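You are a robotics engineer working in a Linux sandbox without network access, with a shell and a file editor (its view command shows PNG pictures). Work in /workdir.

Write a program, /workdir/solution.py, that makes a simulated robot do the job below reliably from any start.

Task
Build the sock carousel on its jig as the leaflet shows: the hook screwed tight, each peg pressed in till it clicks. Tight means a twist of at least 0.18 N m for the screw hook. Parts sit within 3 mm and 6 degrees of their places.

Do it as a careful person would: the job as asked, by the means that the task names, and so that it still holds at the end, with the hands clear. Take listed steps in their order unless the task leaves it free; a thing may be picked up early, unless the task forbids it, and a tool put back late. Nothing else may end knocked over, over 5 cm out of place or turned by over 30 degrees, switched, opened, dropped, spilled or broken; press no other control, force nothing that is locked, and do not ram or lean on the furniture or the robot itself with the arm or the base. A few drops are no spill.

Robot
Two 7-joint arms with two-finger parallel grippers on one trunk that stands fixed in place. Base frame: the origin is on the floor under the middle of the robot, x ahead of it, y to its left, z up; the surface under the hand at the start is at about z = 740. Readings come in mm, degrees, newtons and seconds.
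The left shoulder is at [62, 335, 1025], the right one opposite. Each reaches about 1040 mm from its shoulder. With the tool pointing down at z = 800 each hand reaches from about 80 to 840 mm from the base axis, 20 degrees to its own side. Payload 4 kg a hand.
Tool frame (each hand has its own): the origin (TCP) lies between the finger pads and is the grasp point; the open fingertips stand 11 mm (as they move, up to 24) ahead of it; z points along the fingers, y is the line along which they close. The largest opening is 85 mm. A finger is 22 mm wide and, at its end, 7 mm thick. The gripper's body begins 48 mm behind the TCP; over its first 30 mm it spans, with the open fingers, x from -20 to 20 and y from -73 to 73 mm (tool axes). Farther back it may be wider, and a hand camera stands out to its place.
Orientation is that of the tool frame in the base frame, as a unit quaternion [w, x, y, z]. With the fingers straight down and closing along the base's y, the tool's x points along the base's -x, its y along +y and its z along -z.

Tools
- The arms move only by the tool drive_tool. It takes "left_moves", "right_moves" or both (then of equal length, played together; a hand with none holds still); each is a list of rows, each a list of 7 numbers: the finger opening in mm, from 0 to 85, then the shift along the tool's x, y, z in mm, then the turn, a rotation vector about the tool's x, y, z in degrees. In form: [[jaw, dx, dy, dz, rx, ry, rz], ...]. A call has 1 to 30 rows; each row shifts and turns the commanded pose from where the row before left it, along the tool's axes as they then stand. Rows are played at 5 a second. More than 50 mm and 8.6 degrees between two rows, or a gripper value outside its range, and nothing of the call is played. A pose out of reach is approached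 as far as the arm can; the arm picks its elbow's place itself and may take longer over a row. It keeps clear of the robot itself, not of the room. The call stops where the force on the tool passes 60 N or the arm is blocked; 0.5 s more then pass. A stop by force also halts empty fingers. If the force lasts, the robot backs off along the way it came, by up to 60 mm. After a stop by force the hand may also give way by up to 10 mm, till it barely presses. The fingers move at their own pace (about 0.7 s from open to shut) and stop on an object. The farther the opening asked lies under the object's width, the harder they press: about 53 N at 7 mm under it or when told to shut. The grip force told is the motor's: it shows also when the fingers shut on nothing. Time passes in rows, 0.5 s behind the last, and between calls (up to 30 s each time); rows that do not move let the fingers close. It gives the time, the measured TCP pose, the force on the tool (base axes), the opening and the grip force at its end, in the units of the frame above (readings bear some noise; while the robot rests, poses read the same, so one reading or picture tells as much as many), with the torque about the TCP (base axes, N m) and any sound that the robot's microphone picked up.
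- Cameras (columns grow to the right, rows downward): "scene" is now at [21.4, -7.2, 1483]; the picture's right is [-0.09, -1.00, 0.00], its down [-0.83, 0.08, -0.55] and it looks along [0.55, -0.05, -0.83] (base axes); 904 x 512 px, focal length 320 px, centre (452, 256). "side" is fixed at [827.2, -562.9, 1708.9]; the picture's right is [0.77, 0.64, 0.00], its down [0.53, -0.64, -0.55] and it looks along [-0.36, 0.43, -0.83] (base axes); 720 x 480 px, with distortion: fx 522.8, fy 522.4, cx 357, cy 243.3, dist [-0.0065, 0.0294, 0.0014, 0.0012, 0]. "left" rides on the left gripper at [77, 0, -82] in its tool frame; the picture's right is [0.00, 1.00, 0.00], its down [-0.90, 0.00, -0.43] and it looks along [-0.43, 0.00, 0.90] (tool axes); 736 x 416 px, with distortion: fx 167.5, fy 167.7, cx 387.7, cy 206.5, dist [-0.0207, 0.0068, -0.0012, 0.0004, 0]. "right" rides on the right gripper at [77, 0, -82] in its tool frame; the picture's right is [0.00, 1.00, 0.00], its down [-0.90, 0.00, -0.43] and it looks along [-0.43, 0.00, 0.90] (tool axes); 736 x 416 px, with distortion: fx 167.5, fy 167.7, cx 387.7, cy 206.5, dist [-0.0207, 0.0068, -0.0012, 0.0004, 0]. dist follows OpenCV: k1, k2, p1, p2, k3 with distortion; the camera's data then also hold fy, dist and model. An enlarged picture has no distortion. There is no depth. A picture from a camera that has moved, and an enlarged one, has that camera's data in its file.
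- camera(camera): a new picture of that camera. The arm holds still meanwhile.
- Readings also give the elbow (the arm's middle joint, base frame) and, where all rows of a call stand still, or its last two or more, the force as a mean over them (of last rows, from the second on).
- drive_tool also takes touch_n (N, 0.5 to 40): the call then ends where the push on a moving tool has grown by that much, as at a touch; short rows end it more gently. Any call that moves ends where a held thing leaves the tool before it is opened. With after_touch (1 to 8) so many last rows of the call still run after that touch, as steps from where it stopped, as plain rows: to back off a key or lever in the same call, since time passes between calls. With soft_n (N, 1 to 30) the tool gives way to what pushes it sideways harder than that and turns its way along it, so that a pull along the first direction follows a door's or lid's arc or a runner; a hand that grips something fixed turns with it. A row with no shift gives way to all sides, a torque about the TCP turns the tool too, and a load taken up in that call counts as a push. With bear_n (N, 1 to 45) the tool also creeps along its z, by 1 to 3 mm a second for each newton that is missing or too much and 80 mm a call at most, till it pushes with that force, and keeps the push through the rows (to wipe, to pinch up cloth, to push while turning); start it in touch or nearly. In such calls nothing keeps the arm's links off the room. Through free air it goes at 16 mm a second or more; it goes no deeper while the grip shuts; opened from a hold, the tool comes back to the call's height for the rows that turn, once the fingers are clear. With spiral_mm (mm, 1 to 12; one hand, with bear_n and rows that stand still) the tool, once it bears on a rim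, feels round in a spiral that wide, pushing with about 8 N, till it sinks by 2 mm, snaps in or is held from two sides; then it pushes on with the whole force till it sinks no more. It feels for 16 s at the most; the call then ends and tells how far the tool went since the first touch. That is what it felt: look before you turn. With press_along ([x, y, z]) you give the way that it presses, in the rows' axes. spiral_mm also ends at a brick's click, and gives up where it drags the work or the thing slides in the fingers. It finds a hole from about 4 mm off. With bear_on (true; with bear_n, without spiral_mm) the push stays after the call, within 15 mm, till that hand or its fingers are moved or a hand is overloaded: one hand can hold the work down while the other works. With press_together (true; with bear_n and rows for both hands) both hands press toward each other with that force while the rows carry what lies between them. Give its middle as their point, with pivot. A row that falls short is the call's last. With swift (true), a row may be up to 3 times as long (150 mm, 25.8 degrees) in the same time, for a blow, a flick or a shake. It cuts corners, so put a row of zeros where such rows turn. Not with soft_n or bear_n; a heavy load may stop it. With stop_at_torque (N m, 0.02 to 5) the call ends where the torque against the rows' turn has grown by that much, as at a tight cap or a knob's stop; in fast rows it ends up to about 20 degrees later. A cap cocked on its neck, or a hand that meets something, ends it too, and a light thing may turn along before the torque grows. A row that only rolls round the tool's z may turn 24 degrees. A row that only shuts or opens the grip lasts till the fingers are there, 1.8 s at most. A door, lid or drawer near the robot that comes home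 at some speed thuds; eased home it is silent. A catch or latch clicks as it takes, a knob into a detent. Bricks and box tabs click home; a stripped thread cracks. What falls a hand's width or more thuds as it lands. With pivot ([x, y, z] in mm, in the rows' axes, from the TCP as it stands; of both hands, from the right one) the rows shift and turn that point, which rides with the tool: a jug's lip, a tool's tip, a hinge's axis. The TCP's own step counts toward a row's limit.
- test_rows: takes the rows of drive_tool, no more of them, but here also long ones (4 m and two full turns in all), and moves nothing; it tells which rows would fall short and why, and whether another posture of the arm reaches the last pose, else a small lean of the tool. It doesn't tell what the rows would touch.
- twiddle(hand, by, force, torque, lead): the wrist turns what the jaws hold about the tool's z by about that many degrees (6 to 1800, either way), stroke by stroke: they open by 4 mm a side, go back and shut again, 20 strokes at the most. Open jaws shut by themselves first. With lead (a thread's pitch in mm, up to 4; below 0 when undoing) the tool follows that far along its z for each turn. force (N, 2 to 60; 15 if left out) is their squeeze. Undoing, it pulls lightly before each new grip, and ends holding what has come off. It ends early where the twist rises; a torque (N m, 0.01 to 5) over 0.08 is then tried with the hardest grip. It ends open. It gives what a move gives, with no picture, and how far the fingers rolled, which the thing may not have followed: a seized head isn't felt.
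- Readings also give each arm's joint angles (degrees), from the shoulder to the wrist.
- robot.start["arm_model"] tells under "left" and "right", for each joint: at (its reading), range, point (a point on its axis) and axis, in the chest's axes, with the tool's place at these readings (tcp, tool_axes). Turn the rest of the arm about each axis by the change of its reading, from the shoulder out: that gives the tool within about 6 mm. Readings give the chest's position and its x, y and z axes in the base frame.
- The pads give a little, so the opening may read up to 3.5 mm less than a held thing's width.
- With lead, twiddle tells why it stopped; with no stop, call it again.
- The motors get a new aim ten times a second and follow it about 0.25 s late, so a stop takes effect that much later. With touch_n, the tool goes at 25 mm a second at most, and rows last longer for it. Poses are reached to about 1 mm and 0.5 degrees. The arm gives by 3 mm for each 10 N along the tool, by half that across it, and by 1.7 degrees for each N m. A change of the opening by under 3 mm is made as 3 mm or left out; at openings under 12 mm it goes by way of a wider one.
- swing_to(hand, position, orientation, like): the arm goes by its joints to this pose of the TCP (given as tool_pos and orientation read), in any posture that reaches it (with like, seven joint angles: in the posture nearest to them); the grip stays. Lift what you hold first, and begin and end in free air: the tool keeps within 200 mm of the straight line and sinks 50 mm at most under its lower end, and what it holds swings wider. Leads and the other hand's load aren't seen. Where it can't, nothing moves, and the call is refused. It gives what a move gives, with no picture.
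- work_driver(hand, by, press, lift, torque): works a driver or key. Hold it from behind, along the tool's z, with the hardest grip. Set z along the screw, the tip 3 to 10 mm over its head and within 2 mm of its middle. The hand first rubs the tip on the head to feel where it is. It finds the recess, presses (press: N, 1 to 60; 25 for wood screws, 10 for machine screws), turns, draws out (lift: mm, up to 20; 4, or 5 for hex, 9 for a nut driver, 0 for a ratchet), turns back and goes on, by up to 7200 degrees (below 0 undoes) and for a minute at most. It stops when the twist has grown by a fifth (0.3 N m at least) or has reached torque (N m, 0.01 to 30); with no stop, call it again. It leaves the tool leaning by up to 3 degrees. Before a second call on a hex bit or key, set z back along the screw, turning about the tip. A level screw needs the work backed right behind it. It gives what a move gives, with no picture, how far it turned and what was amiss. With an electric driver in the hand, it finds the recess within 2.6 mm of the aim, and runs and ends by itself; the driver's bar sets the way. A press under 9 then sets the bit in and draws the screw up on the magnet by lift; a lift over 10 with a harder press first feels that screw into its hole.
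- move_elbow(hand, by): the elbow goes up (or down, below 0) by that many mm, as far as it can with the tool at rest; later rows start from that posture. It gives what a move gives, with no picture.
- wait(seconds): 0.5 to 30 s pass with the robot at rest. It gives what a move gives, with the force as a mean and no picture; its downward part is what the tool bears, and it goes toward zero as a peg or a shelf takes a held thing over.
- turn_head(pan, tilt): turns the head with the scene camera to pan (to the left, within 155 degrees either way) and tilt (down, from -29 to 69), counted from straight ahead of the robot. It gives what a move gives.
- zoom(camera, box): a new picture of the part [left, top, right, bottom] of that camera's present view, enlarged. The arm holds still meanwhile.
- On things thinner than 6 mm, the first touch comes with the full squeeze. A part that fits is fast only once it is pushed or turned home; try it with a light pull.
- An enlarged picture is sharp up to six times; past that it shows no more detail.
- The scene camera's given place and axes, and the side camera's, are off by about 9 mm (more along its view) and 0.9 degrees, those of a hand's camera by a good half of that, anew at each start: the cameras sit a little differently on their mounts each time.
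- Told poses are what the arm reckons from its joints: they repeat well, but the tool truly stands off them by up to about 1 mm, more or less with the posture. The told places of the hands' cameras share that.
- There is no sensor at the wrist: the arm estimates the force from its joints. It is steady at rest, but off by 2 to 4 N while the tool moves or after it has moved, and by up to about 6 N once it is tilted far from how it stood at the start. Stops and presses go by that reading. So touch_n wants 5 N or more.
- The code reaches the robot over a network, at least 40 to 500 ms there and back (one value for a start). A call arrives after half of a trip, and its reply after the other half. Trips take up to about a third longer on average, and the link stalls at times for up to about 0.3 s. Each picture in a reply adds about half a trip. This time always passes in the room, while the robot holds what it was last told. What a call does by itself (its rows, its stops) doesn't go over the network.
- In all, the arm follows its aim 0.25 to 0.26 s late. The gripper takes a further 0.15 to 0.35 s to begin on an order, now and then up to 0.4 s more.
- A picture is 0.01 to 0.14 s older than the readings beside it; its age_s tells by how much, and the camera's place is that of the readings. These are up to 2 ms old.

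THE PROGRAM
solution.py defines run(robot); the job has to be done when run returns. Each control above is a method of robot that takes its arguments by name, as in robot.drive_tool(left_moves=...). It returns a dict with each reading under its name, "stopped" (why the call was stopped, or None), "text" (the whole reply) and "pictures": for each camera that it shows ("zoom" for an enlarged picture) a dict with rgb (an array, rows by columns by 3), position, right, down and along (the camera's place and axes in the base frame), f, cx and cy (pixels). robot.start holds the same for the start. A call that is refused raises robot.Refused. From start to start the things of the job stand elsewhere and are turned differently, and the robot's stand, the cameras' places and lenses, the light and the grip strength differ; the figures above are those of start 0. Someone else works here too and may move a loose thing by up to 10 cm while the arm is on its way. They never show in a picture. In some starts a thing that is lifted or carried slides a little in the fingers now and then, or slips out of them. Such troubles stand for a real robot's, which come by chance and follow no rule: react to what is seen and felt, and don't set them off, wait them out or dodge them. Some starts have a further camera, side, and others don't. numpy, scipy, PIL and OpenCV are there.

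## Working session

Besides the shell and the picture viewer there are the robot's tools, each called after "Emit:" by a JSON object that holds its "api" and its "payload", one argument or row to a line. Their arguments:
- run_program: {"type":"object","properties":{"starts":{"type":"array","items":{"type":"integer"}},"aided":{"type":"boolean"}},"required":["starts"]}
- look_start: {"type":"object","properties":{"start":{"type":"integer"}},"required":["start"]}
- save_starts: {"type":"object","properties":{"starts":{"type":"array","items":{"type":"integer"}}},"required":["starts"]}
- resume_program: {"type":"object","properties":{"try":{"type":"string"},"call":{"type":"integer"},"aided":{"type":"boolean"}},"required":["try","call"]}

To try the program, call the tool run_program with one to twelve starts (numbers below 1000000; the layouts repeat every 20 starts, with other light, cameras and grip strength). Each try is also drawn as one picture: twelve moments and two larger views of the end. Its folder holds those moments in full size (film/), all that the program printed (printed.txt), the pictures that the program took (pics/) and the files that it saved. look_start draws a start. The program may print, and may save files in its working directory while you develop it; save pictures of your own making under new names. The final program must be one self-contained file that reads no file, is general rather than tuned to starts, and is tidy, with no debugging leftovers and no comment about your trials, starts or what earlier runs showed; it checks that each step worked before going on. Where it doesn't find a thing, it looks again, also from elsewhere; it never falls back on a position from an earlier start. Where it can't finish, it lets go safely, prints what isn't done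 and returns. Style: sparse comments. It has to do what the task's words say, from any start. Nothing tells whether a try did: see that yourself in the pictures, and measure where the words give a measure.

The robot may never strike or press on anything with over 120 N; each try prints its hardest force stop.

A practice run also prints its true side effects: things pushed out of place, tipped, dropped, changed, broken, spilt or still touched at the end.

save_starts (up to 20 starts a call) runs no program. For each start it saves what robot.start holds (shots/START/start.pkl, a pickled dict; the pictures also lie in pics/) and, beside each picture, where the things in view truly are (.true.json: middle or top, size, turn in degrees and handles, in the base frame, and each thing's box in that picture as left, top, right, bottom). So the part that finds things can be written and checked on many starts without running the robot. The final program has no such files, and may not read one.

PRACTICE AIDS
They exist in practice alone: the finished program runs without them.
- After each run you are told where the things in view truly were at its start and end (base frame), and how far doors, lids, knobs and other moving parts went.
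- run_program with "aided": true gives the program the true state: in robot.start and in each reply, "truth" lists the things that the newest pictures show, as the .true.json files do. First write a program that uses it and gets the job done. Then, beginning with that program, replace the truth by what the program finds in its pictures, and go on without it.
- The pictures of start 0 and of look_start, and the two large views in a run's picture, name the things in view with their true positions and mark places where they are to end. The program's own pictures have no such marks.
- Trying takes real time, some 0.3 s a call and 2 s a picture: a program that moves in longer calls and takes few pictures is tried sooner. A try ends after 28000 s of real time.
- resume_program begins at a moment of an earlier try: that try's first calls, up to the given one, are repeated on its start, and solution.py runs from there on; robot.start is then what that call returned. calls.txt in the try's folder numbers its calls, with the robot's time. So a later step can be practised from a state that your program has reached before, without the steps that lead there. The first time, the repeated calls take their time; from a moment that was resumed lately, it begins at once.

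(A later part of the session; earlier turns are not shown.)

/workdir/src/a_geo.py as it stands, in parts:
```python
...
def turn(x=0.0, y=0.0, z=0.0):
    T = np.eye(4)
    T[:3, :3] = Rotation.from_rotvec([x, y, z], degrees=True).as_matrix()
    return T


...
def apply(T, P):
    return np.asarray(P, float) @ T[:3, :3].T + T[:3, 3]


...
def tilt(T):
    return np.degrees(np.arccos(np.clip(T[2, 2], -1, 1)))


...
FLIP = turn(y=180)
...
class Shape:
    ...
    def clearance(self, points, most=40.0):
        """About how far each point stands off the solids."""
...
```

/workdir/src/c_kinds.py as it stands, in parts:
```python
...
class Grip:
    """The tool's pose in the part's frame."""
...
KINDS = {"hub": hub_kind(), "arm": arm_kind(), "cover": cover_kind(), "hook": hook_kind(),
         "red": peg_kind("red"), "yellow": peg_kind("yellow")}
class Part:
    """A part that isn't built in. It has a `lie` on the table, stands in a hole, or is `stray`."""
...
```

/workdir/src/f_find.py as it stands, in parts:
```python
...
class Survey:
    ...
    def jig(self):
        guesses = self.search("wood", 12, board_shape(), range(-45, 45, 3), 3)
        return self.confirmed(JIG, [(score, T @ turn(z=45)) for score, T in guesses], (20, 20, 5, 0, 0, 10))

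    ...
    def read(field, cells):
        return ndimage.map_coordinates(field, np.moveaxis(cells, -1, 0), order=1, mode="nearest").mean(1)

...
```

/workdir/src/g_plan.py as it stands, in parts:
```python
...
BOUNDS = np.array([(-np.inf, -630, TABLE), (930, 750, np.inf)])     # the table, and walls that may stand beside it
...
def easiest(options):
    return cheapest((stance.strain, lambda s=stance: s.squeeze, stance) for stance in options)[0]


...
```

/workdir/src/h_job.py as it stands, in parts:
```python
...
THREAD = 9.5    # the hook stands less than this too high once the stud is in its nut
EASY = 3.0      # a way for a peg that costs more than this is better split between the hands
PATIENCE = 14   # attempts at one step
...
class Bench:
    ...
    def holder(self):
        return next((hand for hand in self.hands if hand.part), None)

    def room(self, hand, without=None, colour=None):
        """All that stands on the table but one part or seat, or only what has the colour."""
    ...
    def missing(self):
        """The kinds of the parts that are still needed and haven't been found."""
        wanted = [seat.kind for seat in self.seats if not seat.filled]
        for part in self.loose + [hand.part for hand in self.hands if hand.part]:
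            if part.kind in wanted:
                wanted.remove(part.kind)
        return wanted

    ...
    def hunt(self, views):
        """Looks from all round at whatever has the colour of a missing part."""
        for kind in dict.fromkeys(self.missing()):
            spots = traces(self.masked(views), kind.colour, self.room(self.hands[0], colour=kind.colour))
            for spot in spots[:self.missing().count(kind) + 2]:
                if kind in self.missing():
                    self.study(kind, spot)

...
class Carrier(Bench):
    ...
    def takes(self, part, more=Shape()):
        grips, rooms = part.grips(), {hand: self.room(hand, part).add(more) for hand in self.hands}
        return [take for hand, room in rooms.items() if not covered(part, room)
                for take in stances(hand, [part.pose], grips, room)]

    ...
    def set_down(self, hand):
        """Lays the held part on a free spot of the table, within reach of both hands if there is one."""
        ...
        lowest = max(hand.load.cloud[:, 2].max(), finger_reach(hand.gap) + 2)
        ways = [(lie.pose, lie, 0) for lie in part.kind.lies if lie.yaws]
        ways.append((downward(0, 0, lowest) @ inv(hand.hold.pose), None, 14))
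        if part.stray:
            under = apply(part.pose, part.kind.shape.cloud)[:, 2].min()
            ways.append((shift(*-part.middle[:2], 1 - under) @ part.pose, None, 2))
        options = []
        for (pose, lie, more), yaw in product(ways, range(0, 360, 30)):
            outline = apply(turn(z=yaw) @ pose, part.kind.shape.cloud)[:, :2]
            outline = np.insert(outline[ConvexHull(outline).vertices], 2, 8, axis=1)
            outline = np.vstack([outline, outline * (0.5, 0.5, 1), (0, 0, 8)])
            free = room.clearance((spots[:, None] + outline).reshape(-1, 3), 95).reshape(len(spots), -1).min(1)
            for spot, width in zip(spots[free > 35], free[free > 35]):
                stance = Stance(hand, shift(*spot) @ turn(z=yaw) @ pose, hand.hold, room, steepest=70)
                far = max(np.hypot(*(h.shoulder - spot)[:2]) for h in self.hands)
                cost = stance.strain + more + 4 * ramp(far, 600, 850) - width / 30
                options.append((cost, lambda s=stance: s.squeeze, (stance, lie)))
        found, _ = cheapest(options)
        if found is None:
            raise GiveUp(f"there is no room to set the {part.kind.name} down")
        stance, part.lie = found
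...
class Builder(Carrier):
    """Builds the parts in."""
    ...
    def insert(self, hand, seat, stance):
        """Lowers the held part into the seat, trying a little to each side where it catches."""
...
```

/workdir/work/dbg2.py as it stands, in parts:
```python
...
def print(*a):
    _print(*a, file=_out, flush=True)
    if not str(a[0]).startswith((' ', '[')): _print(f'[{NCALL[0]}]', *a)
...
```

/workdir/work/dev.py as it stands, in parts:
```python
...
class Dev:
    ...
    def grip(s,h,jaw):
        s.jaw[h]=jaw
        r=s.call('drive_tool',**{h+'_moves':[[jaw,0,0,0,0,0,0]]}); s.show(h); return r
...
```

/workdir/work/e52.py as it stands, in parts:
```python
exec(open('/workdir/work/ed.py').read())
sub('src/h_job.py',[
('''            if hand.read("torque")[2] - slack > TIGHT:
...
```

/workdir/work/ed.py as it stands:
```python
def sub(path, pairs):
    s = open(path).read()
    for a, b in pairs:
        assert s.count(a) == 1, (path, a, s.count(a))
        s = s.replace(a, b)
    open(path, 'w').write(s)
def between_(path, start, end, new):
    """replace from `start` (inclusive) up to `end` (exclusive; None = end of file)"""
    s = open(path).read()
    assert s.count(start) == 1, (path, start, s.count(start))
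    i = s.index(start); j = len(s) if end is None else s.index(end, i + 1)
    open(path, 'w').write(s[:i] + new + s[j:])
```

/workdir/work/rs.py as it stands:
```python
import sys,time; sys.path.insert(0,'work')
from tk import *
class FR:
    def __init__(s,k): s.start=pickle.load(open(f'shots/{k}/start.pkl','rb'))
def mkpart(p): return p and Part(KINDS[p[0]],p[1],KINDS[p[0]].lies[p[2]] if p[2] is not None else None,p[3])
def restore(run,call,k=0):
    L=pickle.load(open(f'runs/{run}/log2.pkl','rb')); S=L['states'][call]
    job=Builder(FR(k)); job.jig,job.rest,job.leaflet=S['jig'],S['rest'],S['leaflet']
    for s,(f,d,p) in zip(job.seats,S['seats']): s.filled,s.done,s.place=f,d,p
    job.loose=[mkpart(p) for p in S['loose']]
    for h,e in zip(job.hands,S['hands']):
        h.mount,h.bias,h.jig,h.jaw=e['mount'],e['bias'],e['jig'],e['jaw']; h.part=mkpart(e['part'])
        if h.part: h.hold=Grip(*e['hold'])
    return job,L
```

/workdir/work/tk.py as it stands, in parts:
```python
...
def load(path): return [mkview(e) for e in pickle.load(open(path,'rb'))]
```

```bash
cd /workdir && python - <<'E'
import sys; sys.path.insert(0,'work')
from ed import *
sub('src/h_job.py',[
('''            outline = apply(turn(z=yaw) @ pose, part.kind.shape.cloud)[:, :2]
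            outline = np.insert(outline[ConvexHull(outline).vertices], 2, 8, axis=1)
            outline = np.vstack([outline, outline * (0.5, 0.5, 1), (0, 0, 8)])
            free = room.clearance((spots[:, None] + outline).reshape(-1, 3), 95).reshape(len(spots), -1).min(1)
''','''            cells = np.unique(np.round(apply(turn(z=yaw) @ pose, part.kind.shape.cloud) / 15) * (15, 15, 0), axis=0)
            free = room.clearance(np.vstack(spots[:, None] + cells + (0, 0, 8)), 95).reshape(len(spots), -1).min(1)
'''),
('''            for spot in spots[:self.missing().count(kind) + 2]:
''','''            spots = [spot for spot in spots if self.jig[0, 3] - FRONT < spot[0] < BOUNDS[1, 0]]
            for spot in spots[:self.missing().count(kind) + 2]:
'''),
('''EASY = 3.0 ''','''FRONT = 190.0   # the table ends less than this before the jig's middle
EASY = 3.0 '''),
])
E
cat > work/t66.py <<'E'
exec(open('work/rs.py').read())
np.set_printoptions(legacy='1.25',precision=0)
def sd(job,hand,tag):
    for h in job.hands: h.go=lambda *a,**k:True; h.grip=lambda j:0
    R=[]; job.approach=lambda st,alone=True:R.append(st); t=time.time(); part=hand.part
    try: job.set_down(hand); e=''
    except (Mishap,GiveUp) as m: e=str(m)
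    ok=[bool(easiest([x for x in job.takes(part) if x.hand is h])) for h in job.hands]
    print(tag,part.kind.name,hand.side[0],R and f'{(R[0].pose-job.jig)[:2,3]} lean {tilt(R[0].tool@FLIP):.0f} cost {R[0].strain:.1f}+{R[0].squeeze:.1f}',ok,e,f'{time.time()-t:.1f}s',flush=True)
for run in ('054_start338','054_start311','054_start314'):
    L=pickle.load(open(f'runs/{run}/log2.pkl','rb')); job,_=restore(run,max(L['states'])); sd(job,job.holder(),run)
W=pickle.load(open('work/worlds.pkl','rb')); K={k.name:k for k in KINDS.values()}
for s in (0,2,5,12,13,17,18):
  for name in ('arm','hub','hook','red peg','cover'):
    job=Builder(FR(s)); job.jig,job.rest,job.leaflet,parts=W[s]
    for h in job.hands: h.jig=job.jig
    job.loose=[Part(K[n],T,None if l is None else K[n].lies[l]) for n,T,l in parts]
    p=next(p for p in job.loose if p.kind.name==name); t=easiest(job.takes(p))
    if not t: continue
    job.loose.remove(p); h=t.hand; h.part,h.hold=p,Grip(t.grip.pose,t.grip.width); h.reply=dict(h.reply); h.reply[h.side+'_finger_gap']=t.grip.width
    sd(job,h,s)
E
OMP_NUM_THREADS=1 python work/t66.py
```

```text
054_start338 arm l [ 50. 495.] lean 39 cost 3.8+0.0 [True, False]  0.3s
054_start311 arm l [-40. 225.] lean 39 cost 3.8+0.0 [True, True]  0.2s
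054_start314 arm l [ 50. 585.] lean 39 cost 3.8+0.0 [True, False]  0.3s
0 arm l [  5. 405.] lean 0 cost 0.0+0.0 [True, False]  0.3s
0 hub r [ 140. -540.] lean 0 cost 0.0+0.0 [False, True]  0.3s
0 hook r [ 105. -585.] lean 0 cost 0.0+0.0 [False, True]  0.3s
0 red peg r [ 140. -540.] lean 0 cost 0.0+0.0 [False, True] the red peg may have tipped over 0.1s
0 cover r [ 140. -540.] lean 0 cost 0.0+0.0 [False, True]  0.4s
2 arm l [185.   0.] lean 9 cost 0.2+0.0 [True, True]  0.3s
2 hub r [185.  45.] lean 0 cost 0.0+0.0 [True, True]  0.3s
2 hook r [185.  80.] lean 0 cost 0.0+0.0 [True, True]  0.3s
2 red peg r [185.  45.] lean 0 cost 0.0+0.0 [True, True] the red peg may have tipped over 0.1s
2 cover l [185.  45.] lean 9 cost 0.2+0.0 [True, True]  0.3s
5 arm l [185. -90.] lean 0 cost 0.0+0.0 [True, True]  0.2s
5 hub l [185.  45.] lean 0 cost 0.0+0.0 [True, True]  0.3s
5 hook l [ 220. -225.] lean 0 cost 0.0+0.0 [True, True]  0.3s
5 red peg l [ 140. -180.] lean 0 cost 0.0+0.0 [True, True] the red peg may have tipped over 0.1s
5 cover r [  50. -585.] lean 0 cost 0.0+0.0 [True, True]  0.3s
12 arm r [ 185. -360.] lean 0 cost 0.0+0.0 [False, True]  0.3s
12 hub l [185. -90.] lean 0 cost 0.0+0.0 [True, True]  0.3s
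12 hook l [ 157. -240.] lean 0 cost 0.0+0.0 [True, True]  0.3s
12 red peg l [ 185. -135.] lean 0 cost 0.0+0.0 [True, True] the red peg may have tipped over 0.1s
12 cover l [  95. -360.] lean 9 cost 0.2+0.0 [True, True]  0.4s
13 arm l [-40. 225.] lean 0 cost 0.0+0.0 [True, True]  0.3s
13 hub l [-40. 225.] lean 9 cost 0.2+0.0 [True, True]  0.3s
13 hook r [ -5. 180.] lean 0 cost 0.0+0.0 [True, True]  0.3s
13 red peg r [-40. 225.] lean 0 cost 0.0+0.0 [True, True] the red peg may have tipped over 0.1s
13 cover r [-40. 225.] lean 0 cost 0.0+0.0 [True, True]  0.3s
17 arm l [ 95. 270.] lean 9 cost 0.2+0.0 [True, True]  0.2s
17 hub l [185.   0.] lean 0 cost 0.0+0.0 [True, True]  0.3s
17 hook l [ -75. -180.] lean 6 cost 0.1+0.0 [True, True]  0.3s
17 red peg r [ 50. 180.] lean 0 cost 0.0+0.0 [True, True] the red peg may have tipped over 0.1s
17 cover r [ 185. -225.] lean 0 cost 0.0+0.0 [True, True]  0.3s
18 arm l [ -40. -180.] lean 0 cost 0.0+0.0 [True, True]  0.2s
18 hub r [  95. -585.] lean 0 cost 0.0+0.0 [False, True]  0.3s
18 hook r [ -75. -180.] lean 9 cost 0.2+0.5 [True, True]  0.3s
18 red peg r [ -40. -180.] lean 0 cost 0.0+0.0 [True, True] the red peg may have tipped over 0.1s
18 cover l [ 95. 495.] lean 17 cost 0.7+0.0 [True, False]  0.3s
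```

```bash
cd /workdir && cat work/mk.sh && wc -l src/*.py && ls runs | tail -30 && cat work/dbg3.py && wc -l work/dbg2.py
```

```text
#!/bin/bash
cd /workdir; cat src/[a-y]_*.py "$@" > solution.py; python -c "compile(open('solution.py').read(),'s','exec')"; wc -l solution.py
   234 src/a_geo.py
   185 src/b_parts.py
   137 src/c_kinds.py
   253 src/d_view.py
   194 src/e_hand.py
   204 src/f_find.py
   200 src/g_plan.py
   771 src/h_job.py
     8 src/y_run.py
  2186 total
048_start219
049_start219
050_start219
051_start219
052_start11
052_start12
052_start16
052_start18
052_start21
052_start210
052_start219
052_start23
052_start234
052_start298
052_start5
052_start7
053_start18
053_start219
053_start302
053_start305
053_start308
053_start311
053_start317
053_start319
053_start338
053_start358
054_start311
054_start314
054_start320
054_start338

FORCE = dict(part=None, done=False, n=0)
_takes, _slants, _mw, _ex, _adv = Carrier.takes, slants, Carrier.make_way, Carrier.extract, Builder.advance
def _t(self, part, more=Shape()):
    return [] if FORCE['part'] is part else _takes(self, part, more)
def slants(part):
    return [g for g in _slants(part) if tilt(part.pose @ g.pose @ FLIP) > 35]
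ORDER = [ARM, HOOK, COVER, HUB]
def _m(self):
    if FORCE['n'] < len(ORDER):
        c = [p for p in self.loose if p.kind.shape is ORDER[FORCE['n']]]
        FORCE['n'] += 1
        FORCE['part'] = max(c, key=lambda p: p.middle[0]) if c else None
        if c: print(f"FORCED {c[0].kind.name} at {FORCE['part'].middle.round()}")
    else: raise GiveUp('test over')
    try: _mw(self)
    finally: FORCE['part'] = None
    raise Mishap('no extraction')
def _e(self, part, hand, grip):
    print(f"EXTRACT {hand.side} lean {tilt(part.pose @ grip.pose @ FLIP):.0f} width {grip.width:.0f} at {grip.pose[:3,3].round()}")
    return _ex(self, part, hand, grip)
Carrier.takes, Carrier.make_way, Carrier.extract = _t, _m, _e
162 work/dbg2.py
```

```bash
cd /workdir && cat src/g_plan.py src/y_run.py
```

```text
# ---------------------------------------------------------------- planning

HOVER = 60.0    # how far over a grip the hand stops to look
BACK = 70.0     # how far the hands draw back from a part that they pass
SLANT = 130.0   # the straight way in to a part that is hemmed in
BOUNDS = np.array([(-np.inf, -630, TABLE), (930, 750, np.inf)])     # the table, and walls that may stand beside it


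def spare(room, tools, gap, load=np.zeros((0, 3))):
    """The least room, in mm, that the gripper and its load have to spare at these tool poses."""
    points, needs = gripper_cloud(round(gap))
    points, needs = np.vstack([points, load]), np.r_[needs, np.full(len(load), 3.0)]
    world = np.vstack([apply(T, points) for T in tools])
    gaps = np.minimum(room.clearance(world), np.minimum(world - BOUNDS[0], BOUNDS[1] - world).min(1))
    return (gaps.reshape(len(tools), -1) - needs).min()


def cheapest(options):
    """Of (cost, check, value), the value that is cheapest once its slow check is added, and that cost."""
    found, least = None, np.inf
    for cost, check, value in sorted(options, key=lambda option: option[0]):
        if cost >= least:
            break
        cost += check()
        if cost < least:
            found, least = value, cost
    return found, least


class Stance:
    """A hand that comes from above to hold a part at a pose with a grip."""

    def __init__(self, hand, pose, grip, room, hover=HOVER, steepest=33):
        self.hand, self.pose, self.grip, self.room, self.hover = hand, pose, grip, room, hover
        self.tool = pose @ grip.pose
        self.above = shift(z=hover) @ self.tool
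        self.jaw = min(grip.width + 20, 82)
        self.strain = np.inf
        lean = tilt(self.tool @ FLIP)
        if lean < steepest:
            self.strain = max(hand.strain(self.tool), hand.strain(self.above)) + (lean / 20) ** 2 + grip.cost / 2
            self.strain += hand.doubt(self.tool)

    @cached_property
    def squeeze(self):
        """A cost for want of room. It also narrows the opening where that helps."""
        width = self.grip.width
        tools = [shift(z=z) @ self.tool for z in (3, 18, 38, self.hover)]
        shut = spare(self.room, tools[:1], width)
        if shut < 0:
            return np.inf
        costs = {}
        for more, cost in ((22, 0.0), (14, 0.1), (8, 0.6)) if width else ((0, 0.0),):
            free = min(shut, spare(self.room, tools, width + more))
            costs[width + more] = cost + 2 * ramp(-free, -3.2, 0) if free >= 0 else np.inf
            if free > 3.2:
                break
        self.jaw = min(costs, key=costs.get)
        return costs[self.jaw]


def stances(hand, poses, grips, room, hover=HOVER):
    made = (Stance(hand, pose, grip, room, hover) for pose in poses for grip in grips)
    return [stance for stance in made if stance.strain < np.inf]


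def easiest(options):
    return cheapest((stance.strain, lambda s=stance: s.squeeze, stance) for stance in options)[0]


def direct(takes, gives):
    """The best of the stances for picking up that also serves for setting down, and the cost of both."""
    onward = {}
    for give in gives:
        onward.setdefault((give.hand, give.grip), []).append(give)
    return cheapest((take.strain + give.strain, lambda t=take, g=give: t.squeeze + g.squeeze, take)
                    for take in takes for give in onward.get((take.hand, take.grip), ()))


def covered(part, room):
    """Whether a part that lies low down would catch on something if it were lifted."""
    points = apply(part.pose, part.kind.shape.cloud)
    lifted = np.vstack([points + (0, 0, z) for z in range(20, 130, 10)])
    return points[:, 2].max() < TABLE + 66 and room.clearance(lifted).min() < 2


def slants(part):
    """Grips from any side, however askew, for a part that is hemmed in."""
    shape = part.kind.shape
    grid = lattice(shape.cloud.min(0) + 0.5, shape.cloud.max(0), 2.5).reshape(-1, 3)
    body = apply(part.pose, grid[shape.clearance(grid) < 0])
    for yaw in range(0, 360, 12):
        frame = shift(*part.middle[:2]) @ turn(z=yaw)
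        along, _, up = apply(inv(frame), body).T
        for x, lean in product(np.arange(along.min() + 4, along.max() - 3, 9), range(-65, 66, 13)):
            low = up[np.abs(along - x) < 25].min() + 1.5 + 11 * abs(np.sin(np.radians(lean)))
            tips = frame @ shift(x, 0, low) @ turn(y=lean) @ FLIP
            u, v, w = apply(inv(tips), body).T
            inside, held = (np.abs(u) < 14) & (w < 2), np.sum((np.abs(u) < 10) & (w < -1))
            across, halves = v[inside], (v[inside & (u < 0)], v[inside & (u >= 0)])
            if held < 25 or min(map(len, halves)) == 0 or abs(np.ptp(halves[0]) - np.ptp(halves[1])) > 10:
                continue
            if (width := np.ptp(across) + 2.5) < 75:
                tool = tips @ shift(y=across.min() + np.ptp(across) / 2, z=-finger_reach(0.75 * width))
                yield Grip(inv(part.pose) @ tool, width, width / 20 + 60 / held + (lean / 40) ** 2)


def way_in(hands, part, room):
    """The hand and the grip that get best at a part that is hemmed in, or None."""
    def tight(grip):
        tool, jaw = part.pose @ grip.pose, grip.width + 9
        way = [tool @ shift(z=-back) for back in np.linspace(15, SLANT, 6)]
        way += [shift(z=z) @ way[-1] for z in (30, 60, 100)]
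        load = apply(inv(grip.pose), part.kind.shape.cloud)
        free = (spare(room, [tool], jaw) > -1.5 and spare(room, way, jaw) > 0 and spare(room, way, jaw, load) > -4
                and part.kind.shape.clearance(apply(grip.pose, gripper_cloud(round(jaw))[0])).min() > 0)
        return 0 if free else np.inf

    options = []
    for grip, hand in product(slants(part), hands):
        tool = part.pose @ grip.pose
        cost = grip.cost + max(hand.strain(tool), hand.strain(tool @ shift(z=-SLANT))) + hand.doubt(tool)
        options.append((cost, partial(tight, grip), (hand, grip)))
    return cheapest(options)[0]


def route(hand, goal, room):
    """Poses to the goal that rise no higher than needed and keep the wrist off its stops, or None."""
    start = hand.aim
    gap = hand.gap if hand.part else max(hand.gap, hand.jaw)
    load = hand.load.cloud
    at_goal = spare(room, [goal], gap, load)
    if at_goal < -2:
        return None
    enough = min(16, spare(room, [start], gap, load), at_goal) - 1.5
    rolled = -hand.sign * hand.read("joint angles")[6]

    def rolls(poses):
        return np.unwrap([rolled] + [hand.posture(T)[2] for T in [start, *poses]], period=360)[1:]

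    extra = min((0, 360, -360), key=lambda more: np.abs(rolls(between(start, goal, more))).max() + abs(more) / 99)
    for height in np.arange(min(start[2, 3], goal[2, 3]), TABLE + 480, 25):
        A, B = (shift(z=max(height - T[2, 3], 0)) @ T for T in (start, goal))
        poses = [hand.within_reach(T) for T in between(start, A) + between(A, B, extra) + between(B, goal)] or [goal]
        middles = [shift(*(T - U)[:3, 3] / 2) @ U for T, U in zip([start, *poses], poses)]
        if spare(room, poses + middles, gap, load) >= enough:
            return poses
    return None


def passing_jaws(hold, grip):
    """Openings with which one hand can let go and the other take hold, or None where they'd clash."""
    far = shift(z=TABLE + 1000)
    jaws = []
    for mine, other in ((hold, grip), (grip, hold)):
        room = Shape().add(gripper_shape(other.width), far @ other.pose)
        tools = [far @ mine.pose @ shift(z=-back) for back in (0, 20, 45)]
        if spare(room, tools[:1], mine.width) < 2:
            return None
        jaws.append(next((mine.width + more for more in (22, 12) if spare(room, tools, mine.width + more) > 0), None))
    return jaws if all(jaws) else None


def meeting(shape, giver, hold, taker, grip, room, x):
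    """The part's pose in the air at which the hands can best pass it, and the cost."""
    def tight(ways):
        roomy = (spare(room, tools, own.width + 22, apply(inv(own.pose), shape.cloud)) > 25 for _, own, tools in ways)
        return 0 if all(roomy) else np.inf

    a, b = hold.pose[:3, 2], grip.pose[:3, 2]
    across = unit(a - b)
    up = -unit(a + b + 0.01 * hold.pose[:3, 0])
    up = unit(up - across * (up @ across))
    R = np.eye(4)
    R[:3, :3] = [taker.sign * np.cross(across, up), taker.sign * across, up]
    R = R @ shift(*-(hold.pose + grip.pose)[:3, 3] / 2)
    pitches = range(0, 360, 30) if a @ b < -0.6 else (0, 25, -25)
    options = []
    for y, z, pitch in product(range(-250, 251, 100), range(110, 380, 45), pitches):
        T = shift(x, y, TABLE + z) @ turn(y=pitch) @ R
        ways = [(hand, own, [T @ own.pose, T @ own.pose @ shift(z=-BACK)])
                for hand, own in ((giver, hold), (taker, grip))]
        cost = z / 150 + sum(max(map(hand.strain, tools)) + hand.doubt(tools[0]) for hand, _, tools in ways)
        options.append((cost, partial(tight, ways), T))
    return cheapest(options)


def crowding(group):
    """A cost for want of room, with the hands in these stances at once."""
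    cost = sum(stance.squeeze for stance in group)
    if len(group) == 2:
        a, b = group
        crossed = a.hand.sign * (a.tool - b.tool)[1, 3] < 0
        if crossed or spare(Shape().add(gripper_shape(0), a.tool), [b.tool], 0) < 25:
            return np.inf
        cost += sum(abs(stance.hand.posture(stance.tool)[2]) for stance in group) / 180
        cost += ramp(-np.linalg.norm((a.tool - b.tool) @ (0, 0, -WRIST, 1)), -225, -175)
    return cost


def run(robot):
    job = Builder(robot)
    try:
        job.build()
        print("The carousel is built.")
    except GiveUp as reason:
        print(f"Stopped: {reason}. Not done:", ", ".join(seat.kind.name for seat in job.seats if not seat.done))
    job.finish()
```

```bash
cd /workdir && sed -n 1,400p src/h_job.py
```

```text
# ---------------------------------------------------------------- the job

TIGHT = 0.55    # N m as read, which leaves room for the reading's error
PUSH = 32.0     # N on the hook that keep the hub from turning on its key
THREAD = 9.5    # the hook stands less than this too high once the stud is in its nut
FRONT = 190.0   # the table ends less than this before the jig's middle
EASY = 3.0      # a way for a peg that costs more than this is better split between the hands
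PATIENCE = 14   # attempts at one step


class GiveUp(Exception):
    """The job can't be finished."""


def sits(views, kind, goal, expected=False):
    """Whether the pictures show a part in its seat. One that is expected may be partly hidden."""
    score, T = match([view.keyed(kind.colour) for view in views], kind.shape, goal, (2, 2, 3, 2, 2, 4), (6, *FINE))
    return within(kind, T, goal) and (score > 0.3 if expected else score > SURE and coloured(views, kind, T))


def within(kind, T, goal):
    heights = (apply(T, kind.shape.cloud) - apply(goal, kind.shape.cloud))[:, 2]
    return np.abs(heights).max() < kind.slack and np.linalg.norm((T - goal)[:2, 3]) < 5


class Bench:
    """What stands on the table, and moves among it."""

    def __init__(self, robot):
        self.robot = robot
        self.hands = [Hand(robot, "left"), Hand(robot, "right")]
        self.jig = self.rest = self.leaflet = None
        self.seats = carousel()
        self.loose = []
        self.doubted = []       # spots where a part wasn't what it had seemed from above

    def other(self, hand):
        return self.hands[hand is self.hands[0]]

    def holder(self):
        return next((hand for hand in self.hands if hand.part), None)

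    def room(self, hand, without=None, colour=None):
        """All that stands on the table but one part or seat, or only what has the colour."""
        jig = self.jig if hand.jig is None else hand.jig
        things = [(JIG, jig, "wood"), (REST, self.rest, "wood"), (LEAFLET, self.leaflet, "white")]
        things += [(part.kind.shape, part.pose, part.kind.colour) for part in self.loose if part is not without]
        things += [(seat.kind.shape, jig @ seat.place, seat.kind.colour)
                   for seat in self.seats if seat.filled and seat is not without]
        s = Shape()
        for shape, T, own in things:
            if T is not None and colour in (None, own):
                s.add(shape, T, False)
        return s

    def masked(self, views, without=None):
        return [view.behind(self.room(view.hand, without)) for view in views]

    def travel(self, hand, goal, *onward, alone=True):
        """Goes to the goal; False, with no move, where that or the poses after it can't be reached."""
        other = self.other(hand)
        if alone:
            self.park(other)
        poses = route(hand, goal, self.room(hand).add(gripper_shape(other.gap), other.pose).add(other.load, other.pose))
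        if poses is None or not hand.can([*poses, *onward]):
            return False
        if not hand.go(*poses):
            raise Mishap(f"the {hand.side} hand was stopped on its way")
        hand.aim = hand.pose
        return True

    def approach(self, stance, alone=True):
        if not self.travel(stance.hand, stance.above, stance.tool, alone=alone):
            stance.hand.failed.append(stance.tool)
            raise Blocked(f"the {stance.hand.side} hand can't get there that way")

    def park(self, hand):
        """Takes the hand out of the way, and its arm back into the usual posture."""
        goal = downward(430, 480 * hand.sign, 1020, 180 + 30 * hand.sign)
        if apart(hand.pose, goal)[0] > 30 and not self.travel(hand, goal, alone=False):
            hand.go(hand.within_reach(shift(z=max(1060 - hand.aim[2, 3], 0)) @ hand.aim), step=20)
        elif np.abs(np.subtract(hand.read("joint angles"), PARKED))[:6].max() < 100:
            return
        hand.swing(goal, PARKED)

    def overhead(self, stations):
        """Pictures straight down from high over the table."""
        views = []
        for hand in self.hands:
            for x, y in stations:
                poses = [downward(x, y * hand.sign, 1080, yaw) for yaw in (90, -90)]
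                if self.travel(hand, min(poses, key=lambda T: apart(T, hand.pose)[1] + 20 * hand.strain(T))):
                    views.append(hand.zoom((hand.lens["cx"], 0), 0.6))
        return views

    def circle(self, hand, middle, points):
        """Pictures of the points from all round."""
        room, views = self.room(hand), []
        outward = np.degrees(np.arctan2(*(middle - hand.shoulder)[1::-1]))
        sense = np.sign(hand.posture(hand.pose)[2]) or 1
        for roll, lean in zip(np.linspace(140, -140, 7) * sense, (18, -15, 15, -20, 0, 20, -15)):
            for distance, share in product((250, 320), (1, 0.5, 0, -0.5)):
                T = turn(z=outward + 180 + roll) @ turn(y=lean * share) @ FLIP @ CAMERA
                T = hand.within_reach(shift(*middle - T[:3, 3]) @ T @ shift(z=-distance) @ inv(CAMERA))
                if spare(room, [T], 85, hand.load.cloud) > 20 and hand.posture(T)[1] < 112 and self.travel(hand, T):
                    views.append(hand.look(points, 15))
                    break
        if len(views) < 3:
            raise Blocked(f"the {hand.side} hand finds too few places to look from")
        return views

    def viewer(self, spot):
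        return min(self.hands, key=lambda hand: np.linalg.norm(spot - hand.shoulder) + 250 * bool(hand.part))

    def calibrate(self, hand):
        """Finds how the hand's camera truly sits, from pictures of the jig. Each told pose may be a little off."""
        views = self.circle(hand, apply(self.jig, (0, 0, 50)), apply(self.jig, JIG.cloud))
        views = [view.behind(REST.moved(self.rest)) for view in views]

        def stage(v):
            hand.mount, hand.jig = shift(z=depth) @ nudge(v[:6]), self.jig @ nudge(v[6:12])
            return [(view, JIG, hand.jig @ nudge(off)) for view, off in zip(views, v[12:].reshape(-1, 6))]

        spread = (5, 5, 7, 0.6, 0.6, 0.6, 12, 12, 3, 0.2, 0.2, 3) + (0.8, 0.8, 0.8, 0.1, 0.1, 0.1) * len(views)
        for depth in (0, 12, -12):
            if solve(stage, spread, (24, 20, 16, 14, 12, 10, 8, 6, 4, 3, 2, 1.5, 1, 0.7, 0.7))[1] > SURE:
                return
        hand.mount, hand.jig = np.eye(4), None
        raise Mishap(f"the {hand.side} camera doesn't show the jig clearly")

    def survey(self):
        """Finds all that is on the table, looking from more places while something is missing."""
        views, reviewed, self.loose = [], False, []
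        for stations in (((480, 80), (480, 380)), ((620, 250), (420, 210)), ((640, 430), (420, 470))):
            views += self.overhead(stations)
            if self.find_stands(views):
                if any(hand.jig is None for hand in self.hands):
                    for hand in self.hands[::-1]:
                        if hand.jig is None:
                            self.calibrate(hand)
                    self.find_stands(views)
                elif not reviewed:
                    views += self.review()
                reviewed = True
                self.find_parts(views)
                self.hunt(views)
                if not self.missing():
                    return
        if not reviewed:
            raise Mishap("the jig, the peg rest or the leaflet isn't seen")

    def find_stands(self, views):
        survey, seen = Survey(views), self.hands[0].jig
        jig = survey.jig() if seen is None else seen
        if jig is None:
            return False
        self.jig = shift(*jig[:2, 3], TABLE) @ turn(z=45 + wrap(heading(jig) - 45, 90))
        survey.known = self.built()
        rest, leaflet = survey.rest(), survey.leaflet()
        self.rest = self.rest if rest is None else rest
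        self.leaflet = self.leaflet if leaflet is None else leaflet
        return self.rest is not None and self.leaflet is not None

    def built(self):
        s = JIG.moved(self.jig)
        for seat in self.seats:
            if seat.filled:
                s.add(seat.kind.shape, self.jig @ seat.place, False)
        return s

    def missing(self):
        """The kinds of the parts that are still needed and haven't been found."""
        wanted = [seat.kind for seat in self.seats if not seat.filled]
        for part in self.loose + [hand.part for hand in self.hands if hand.part]:
            if part.kind in wanted:
                wanted.remove(part.kind)
        return wanted

    def find_parts(self, views):
        """Finds the parts that stand in the rest or lie on the table in a usual way."""
        def trusted(parts):
            return [part for part in parts if all(np.linalg.norm(part.middle - spot) > 25 for spot in self.doubted)]

        survey = Survey(views)
        survey.known = self.built()
        self.loose = trusted(survey.pegs(self.rest))
        survey.known.add(REST, self.rest).add(LEAFLET, self.leaflet)
        self.loose += trusted(survey.lying(self.missing()))

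    def hunt(self, views):
        """Looks from all round at whatever has the colour of a missing part."""
        for kind in dict.fromkeys(self.missing()):
            spots = traces(self.masked(views), kind.colour, self.room(self.hands[0], colour=kind.colour))
            spots = [spot for spot in spots if self.jig[0, 3] - FRONT < spot[0] < BOUNDS[1, 0]]
            for spot in spots[:self.missing().count(kind) + 2]:
                if kind in self.missing():
                    self.study(kind, spot)

    def study(self, kind, spot):
        hand = self.viewer(spot)
        reach = np.ptp(kind.shape.cloud, axis=0).max() / 2 + 10
        try:
            views = self.masked(self.circle(hand, spot, spot + reach * np.vstack([np.eye(3), -np.eye(3)])))
        except Blocked:
            return self.park(hand)
        score, T = stray_pose(views, kind, spot, self.room(hand, colour=kind.colour))
        if score > SURE and coloured(views, kind, T):
            if kind.shape is COVER and tilt(T) > 90:
                T = T @ shift(z=10) @ turn(x=180)
            seat = next((seat for seat in self.open_seats()
                         if seat.kind is kind and within(kind, T, hand.jig @ seat.place)), None)
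            if seat:
                seat.fill(True)
            else:
                self.loose.append(Part(kind, T, stray=True))

    def open_seats(self):
        """The seats that the present step may have filled, and those whose parts nothing holds down yet."""
        now = next(seat.kind for seat in self.seats if not seat.done)
        last = next((seat.kind for seat in self.seats[::-1] if seat.filled), None)
        return [seat for seat in self.seats if (seat.kind is now and not seat.done and now.shape is not HOOK)
                or (seat.kind is last and last.shape in (HUB, ARM))]

    def review(self):
        """Sees which of the open seats hold their parts, and returns the pictures."""
        middle = apply(self.jig, (0, 0, 95))
        hand = self.viewer(middle)
        views = self.circle(hand, middle, [apply(self.jig @ turn(z=a), (150, 0, 95)) for a in range(0, 360, 90)])
        for seat in self.open_seats():
            seat.fill(sits(self.masked(views, seat), seat.kind, hand.jig @ seat.place, seat.filled))
        return views


class Carrier(Bench):
    """Picks parts up, passes them from hand to hand and sets them down."""

    def like(self, seat):
        """The seat, and the other empty ones of its kind."""
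        return [seat] + [s for s in self.seats if s.kind is seat.kind and not s.filled and s is not seat]

    def seat_stances(self, hand, seat, grips):
        goals = [hand.jig @ seat.place @ turn(z=a) for a in seat.kind.turns]
        return stances(hand, goals, grips, self.room(hand), seat.kind.entry + 14)

    def takes(self, part, more=Shape()):
        grips, rooms = part.grips(), {hand: self.room(hand, part).add(more) for hand in self.hands}
        return [take for hand, room in rooms.items() if not covered(part, room)
                for take in stances(hand, [part.pose], grips, room)]

    def gives(self, seat):
        return [give for hand in self.hands for give in self.seat_stances(hand, seat, seat.kind.grips)]

    def best_pass(self, kind, giver, hold, gives):
        """The other hand's grip, the openings and the part's pose for passing it on, and the cost."""
        taker, room = self.other(giver), self.room(giver)
        by_grip = {}
        for give in sorted(gives, key=lambda give: give.strain):
            if give.hand is taker:
                by_grip.setdefault(give.grip, []).append(give)
        usable = ((grip, jaws) for grip, options in by_grip.items()
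                  if (jaws := passing_jaws(hold, grip)) and easiest(options))
        best, least = None, np.inf
        for grip, jaws in islice(usable, 8):
            pose, cost = meeting(kind.shape, giver, hold, taker, grip, room, max(self.jig[0, 3] - 60, 400))
            if cost + grip.cost < least:
                best, least = (grip, jaws, pose), cost + grip.cost
        return best, least

    def plan_pick(self, seat, parts):
        """The part to pick up for the seat and the stance for it, leaving suitable parts for its like."""
        parts = parts or [part for part in self.loose if part.kind is seat.kind]
        takes, gives = [self.takes(part) for part in parts], [self.gives(s) for s in self.like(seat)[:len(parts)]]
        costs = [[min(direct(mine, ends)[1], 12) for mine in takes] for ends in gives]
        first = linear_sum_assignment(costs)[1][0] if parts else None
        for k in sorted(range(len(parts)), key=lambda k: (not parts[k].stray, k != first)):
            take = direct(takes[k], gives[0])[0] or self.indirect(seat.kind, takes[k], gives[0])
            if take:
                return parts[k], take
        raise Mishap(f"no {seat.kind.name} is seen where a hand can get at it")

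    def indirect(self, kind, takes, gives):
        """The best pick for passing the part to the other hand, or else for setting it down elsewhere."""
        free = (take for take in sorted(takes, key=lambda take: take.strain) if take.squeeze < np.inf)
        return cheapest((take.strain + take.squeeze + 0.25,
                         lambda t=take: min(self.best_pass(kind, t.hand, t.grip, gives)[1] / 4, 5), take)
                        for take in islice(free, 20))[0]

    def sight(self, hand, part, lies):
        """Looks closely at a loose part and corrects its pose; returns by how much."""
        kind, before = part.kind, part.pose
        views = self.masked([hand.look(apply(part.pose, kind.shape.cloud), 14).keyed(kind.colour)], part)
        if part.lie:
            ground = part.pose @ inv(part.lie.pose)
            ground[2, 3] = hand.jig[2, 3]
            score, lie, ground = best_near(lambda T: best_lie(views, lies, T, (8, 6, *FINE)), ground, 7)
            pose = ground @ lie.pose
        else:
            lie, spot = None, shift(*part.middle)
            shape = kind.shape.moved(inv(spot) @ before)
            score, T = max((match(views, shape, spot @ shift(x, y), (10, 10, 1.5, 0, 0, 10), (8, 6, *FINE))
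                            for x, y in ((0, 0), *product((4, -4), (4, -4)))), key=lambda entry: entry[0])
            pose = T @ inv(spot) @ before
        if score < SURE or not coloured(views, kind, pose):
            raise Mishap(f"the {kind.name} isn't where it was", part.middle)
        part.pose, part.lie = pose, lie
        return max(apart(before, pose))

    def grasp(self, plan):
        """Grips the part that plan() names, planning anew if it lies otherwise than thought."""
        for _ in range(4):
            part, take = plan()
            if take is None:
                break
            hand, grip = take.hand, take.grip
            hand.jaw = take.jaw
            self.approach(take)
            if self.sight(hand, part, part.kind.lies) > 8:
                continue
            tool = part.pose @ grip.pose @ hand.bias
            hand.go(shift(z=HOVER - 8) @ tool)
            hand.go(tool, step=8, touch_n=8)
            if (hand.pose - tool)[2, 3] > 3:
                hand.failed.append(tool)
                raise Mishap(f"the fingers met something on the way to the {part.kind.name}", part.middle)
            if self.sight(hand, part, [part.lie]) > 6:
                raise Mishap(f"the {part.kind.name} has moved")
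            hand.grip(0)
            if abs(hand.gap - grip.width) > 4:
                hand.release(take.jaw)
                hand.failed.append(tool)
                raise Mishap(f"the fingers didn't shut squarely on the {part.kind.name}", part.middle)
            self.loose.remove(part)
            hand.part, hand.hold, hand.misses = part, Grip(grip.pose, grip.width), 0
            return hand
        raise Mishap(f"the {part.kind.name} can't be gripped", part.middle)

    def fetch(self, plan):
        hand = self.grasp(plan)
        kind = hand.part.kind
        if not hand.rise(max(HOVER, kind.entry + 25)):
            hand.release(min(hand.gap + 14, 85))
            raise Mishap(f"the {kind.name} didn't come up")
        self.check_held(hand)
        return hand

    def check_held(self, hand):
        """Measures how the part sits in the fingers; a long slide is believed less than a short one."""
        def worth(fitted):
            explained, of = view.explained(held, fitted[0])
            return fitted[1] * np.sqrt(explained / (of + 1e-6)) - sum(apart(fitted[0], view.tool)) / 250

        held, spread = hand.load, (1.5, 0.7, 4, 1, 4, 2)
        view = hand.look(apply(hand.pose, held.cloud), 14).keyed(hand.part.kind.colour)
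        view.mask = gripper_shape(hand.gap, False).moved(view.tool)
        T, share = fit([view], held, view.tool, spread)
        if share < 0.68:
            slides = product((0, -5, 5), (0,), (0, 5, -5), (0,), (0, -10, 10), (0,))
            fits = [fit([view], held, view.tool @ nudge(v), spread) for v in slides]
            T, share = max([(T, share)] + [fitted for fitted in fits if fitted[1] > 0.6], key=worth)
        if share > SURE:
            hand.hold.pose = hand.hold.pose @ inv(T) @ view.tool

    def set_down(self, hand):
        """Lays the held part on a free spot of the table, within reach of both hands if there is one."""
        part, room = hand.part, self.room(hand)
        spots = hand.jig[:3, 3] + [(x, y, 0) for x in range(-40, 230, 45) for y in range(-585, 586, 45)]
        lowest = max(hand.load.cloud[:, 2].max(), finger_reach(hand.gap) + 2)
        ways = [(lie.pose, lie, 0) for lie in part.kind.lies if lie.yaws]
        ways.append((downward(0, 0, lowest) @ inv(hand.hold.pose), None, 14))
        if part.stray:
            under = apply(part.pose, part.kind.shape.cloud)[:, 2].min()
            ways.append((shift(*-part.middle[:2], 1 - under) @ part.pose, None, 2))
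        options = []
        for (pose, lie, more), yaw in product(ways, range(0, 360, 30)):
            cells = np.unique(np.round(apply(turn(z=yaw) @ pose, part.kind.shape.cloud) / 15) * (15, 15, 0), axis=0)
            free = room.clearance(np.vstack(spots[:, None] + cells + (0, 0, 8)), 95).reshape(len(spots), -1).min(1)
            for spot, width in zip(spots[free > 35], free[free > 35]):
                stance = Stance(hand, shift(*spot) @ turn(z=yaw) @ pose, hand.hold, room, steepest=70)
                far = max(np.hypot(*(h.shoulder - spot)[:2]) for h in self.hands)
                cost = stance.strain + more + 4 * ramp(far, 600, 850) - width / 30
                options.append((cost, lambda s=stance: s.squeeze, (stance, lie)))
        found, _ = cheapest(options)
        if found is None:
            raise GiveUp(f"there is no room to set the {part.kind.name} down")
        stance, part.lie = found
        self.approach(stance)
        hand.go(shift(z=-3) @ stance.tool @ hand.bias, step=4, touch_n=6)
        hand.release(stance.jaw)
        part.pose, part.stray = stance.pose, not part.lie
        self.loose.append(part)
        hand.rise(HOVER)
        if not part.lie:
            raise Mishap(f"the {part.kind.name} may have tipped over")

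    def extract(self, part, hand, grip):
        """Takes a part that is hemmed in out into the open."""
        tool, jaw = part.pose @ grip.pose, round(grip.width + 9)
        outside = tool @ shift(z=-SLANT)
        hand.failed.append(tool)
        hand.jaw = jaw
```

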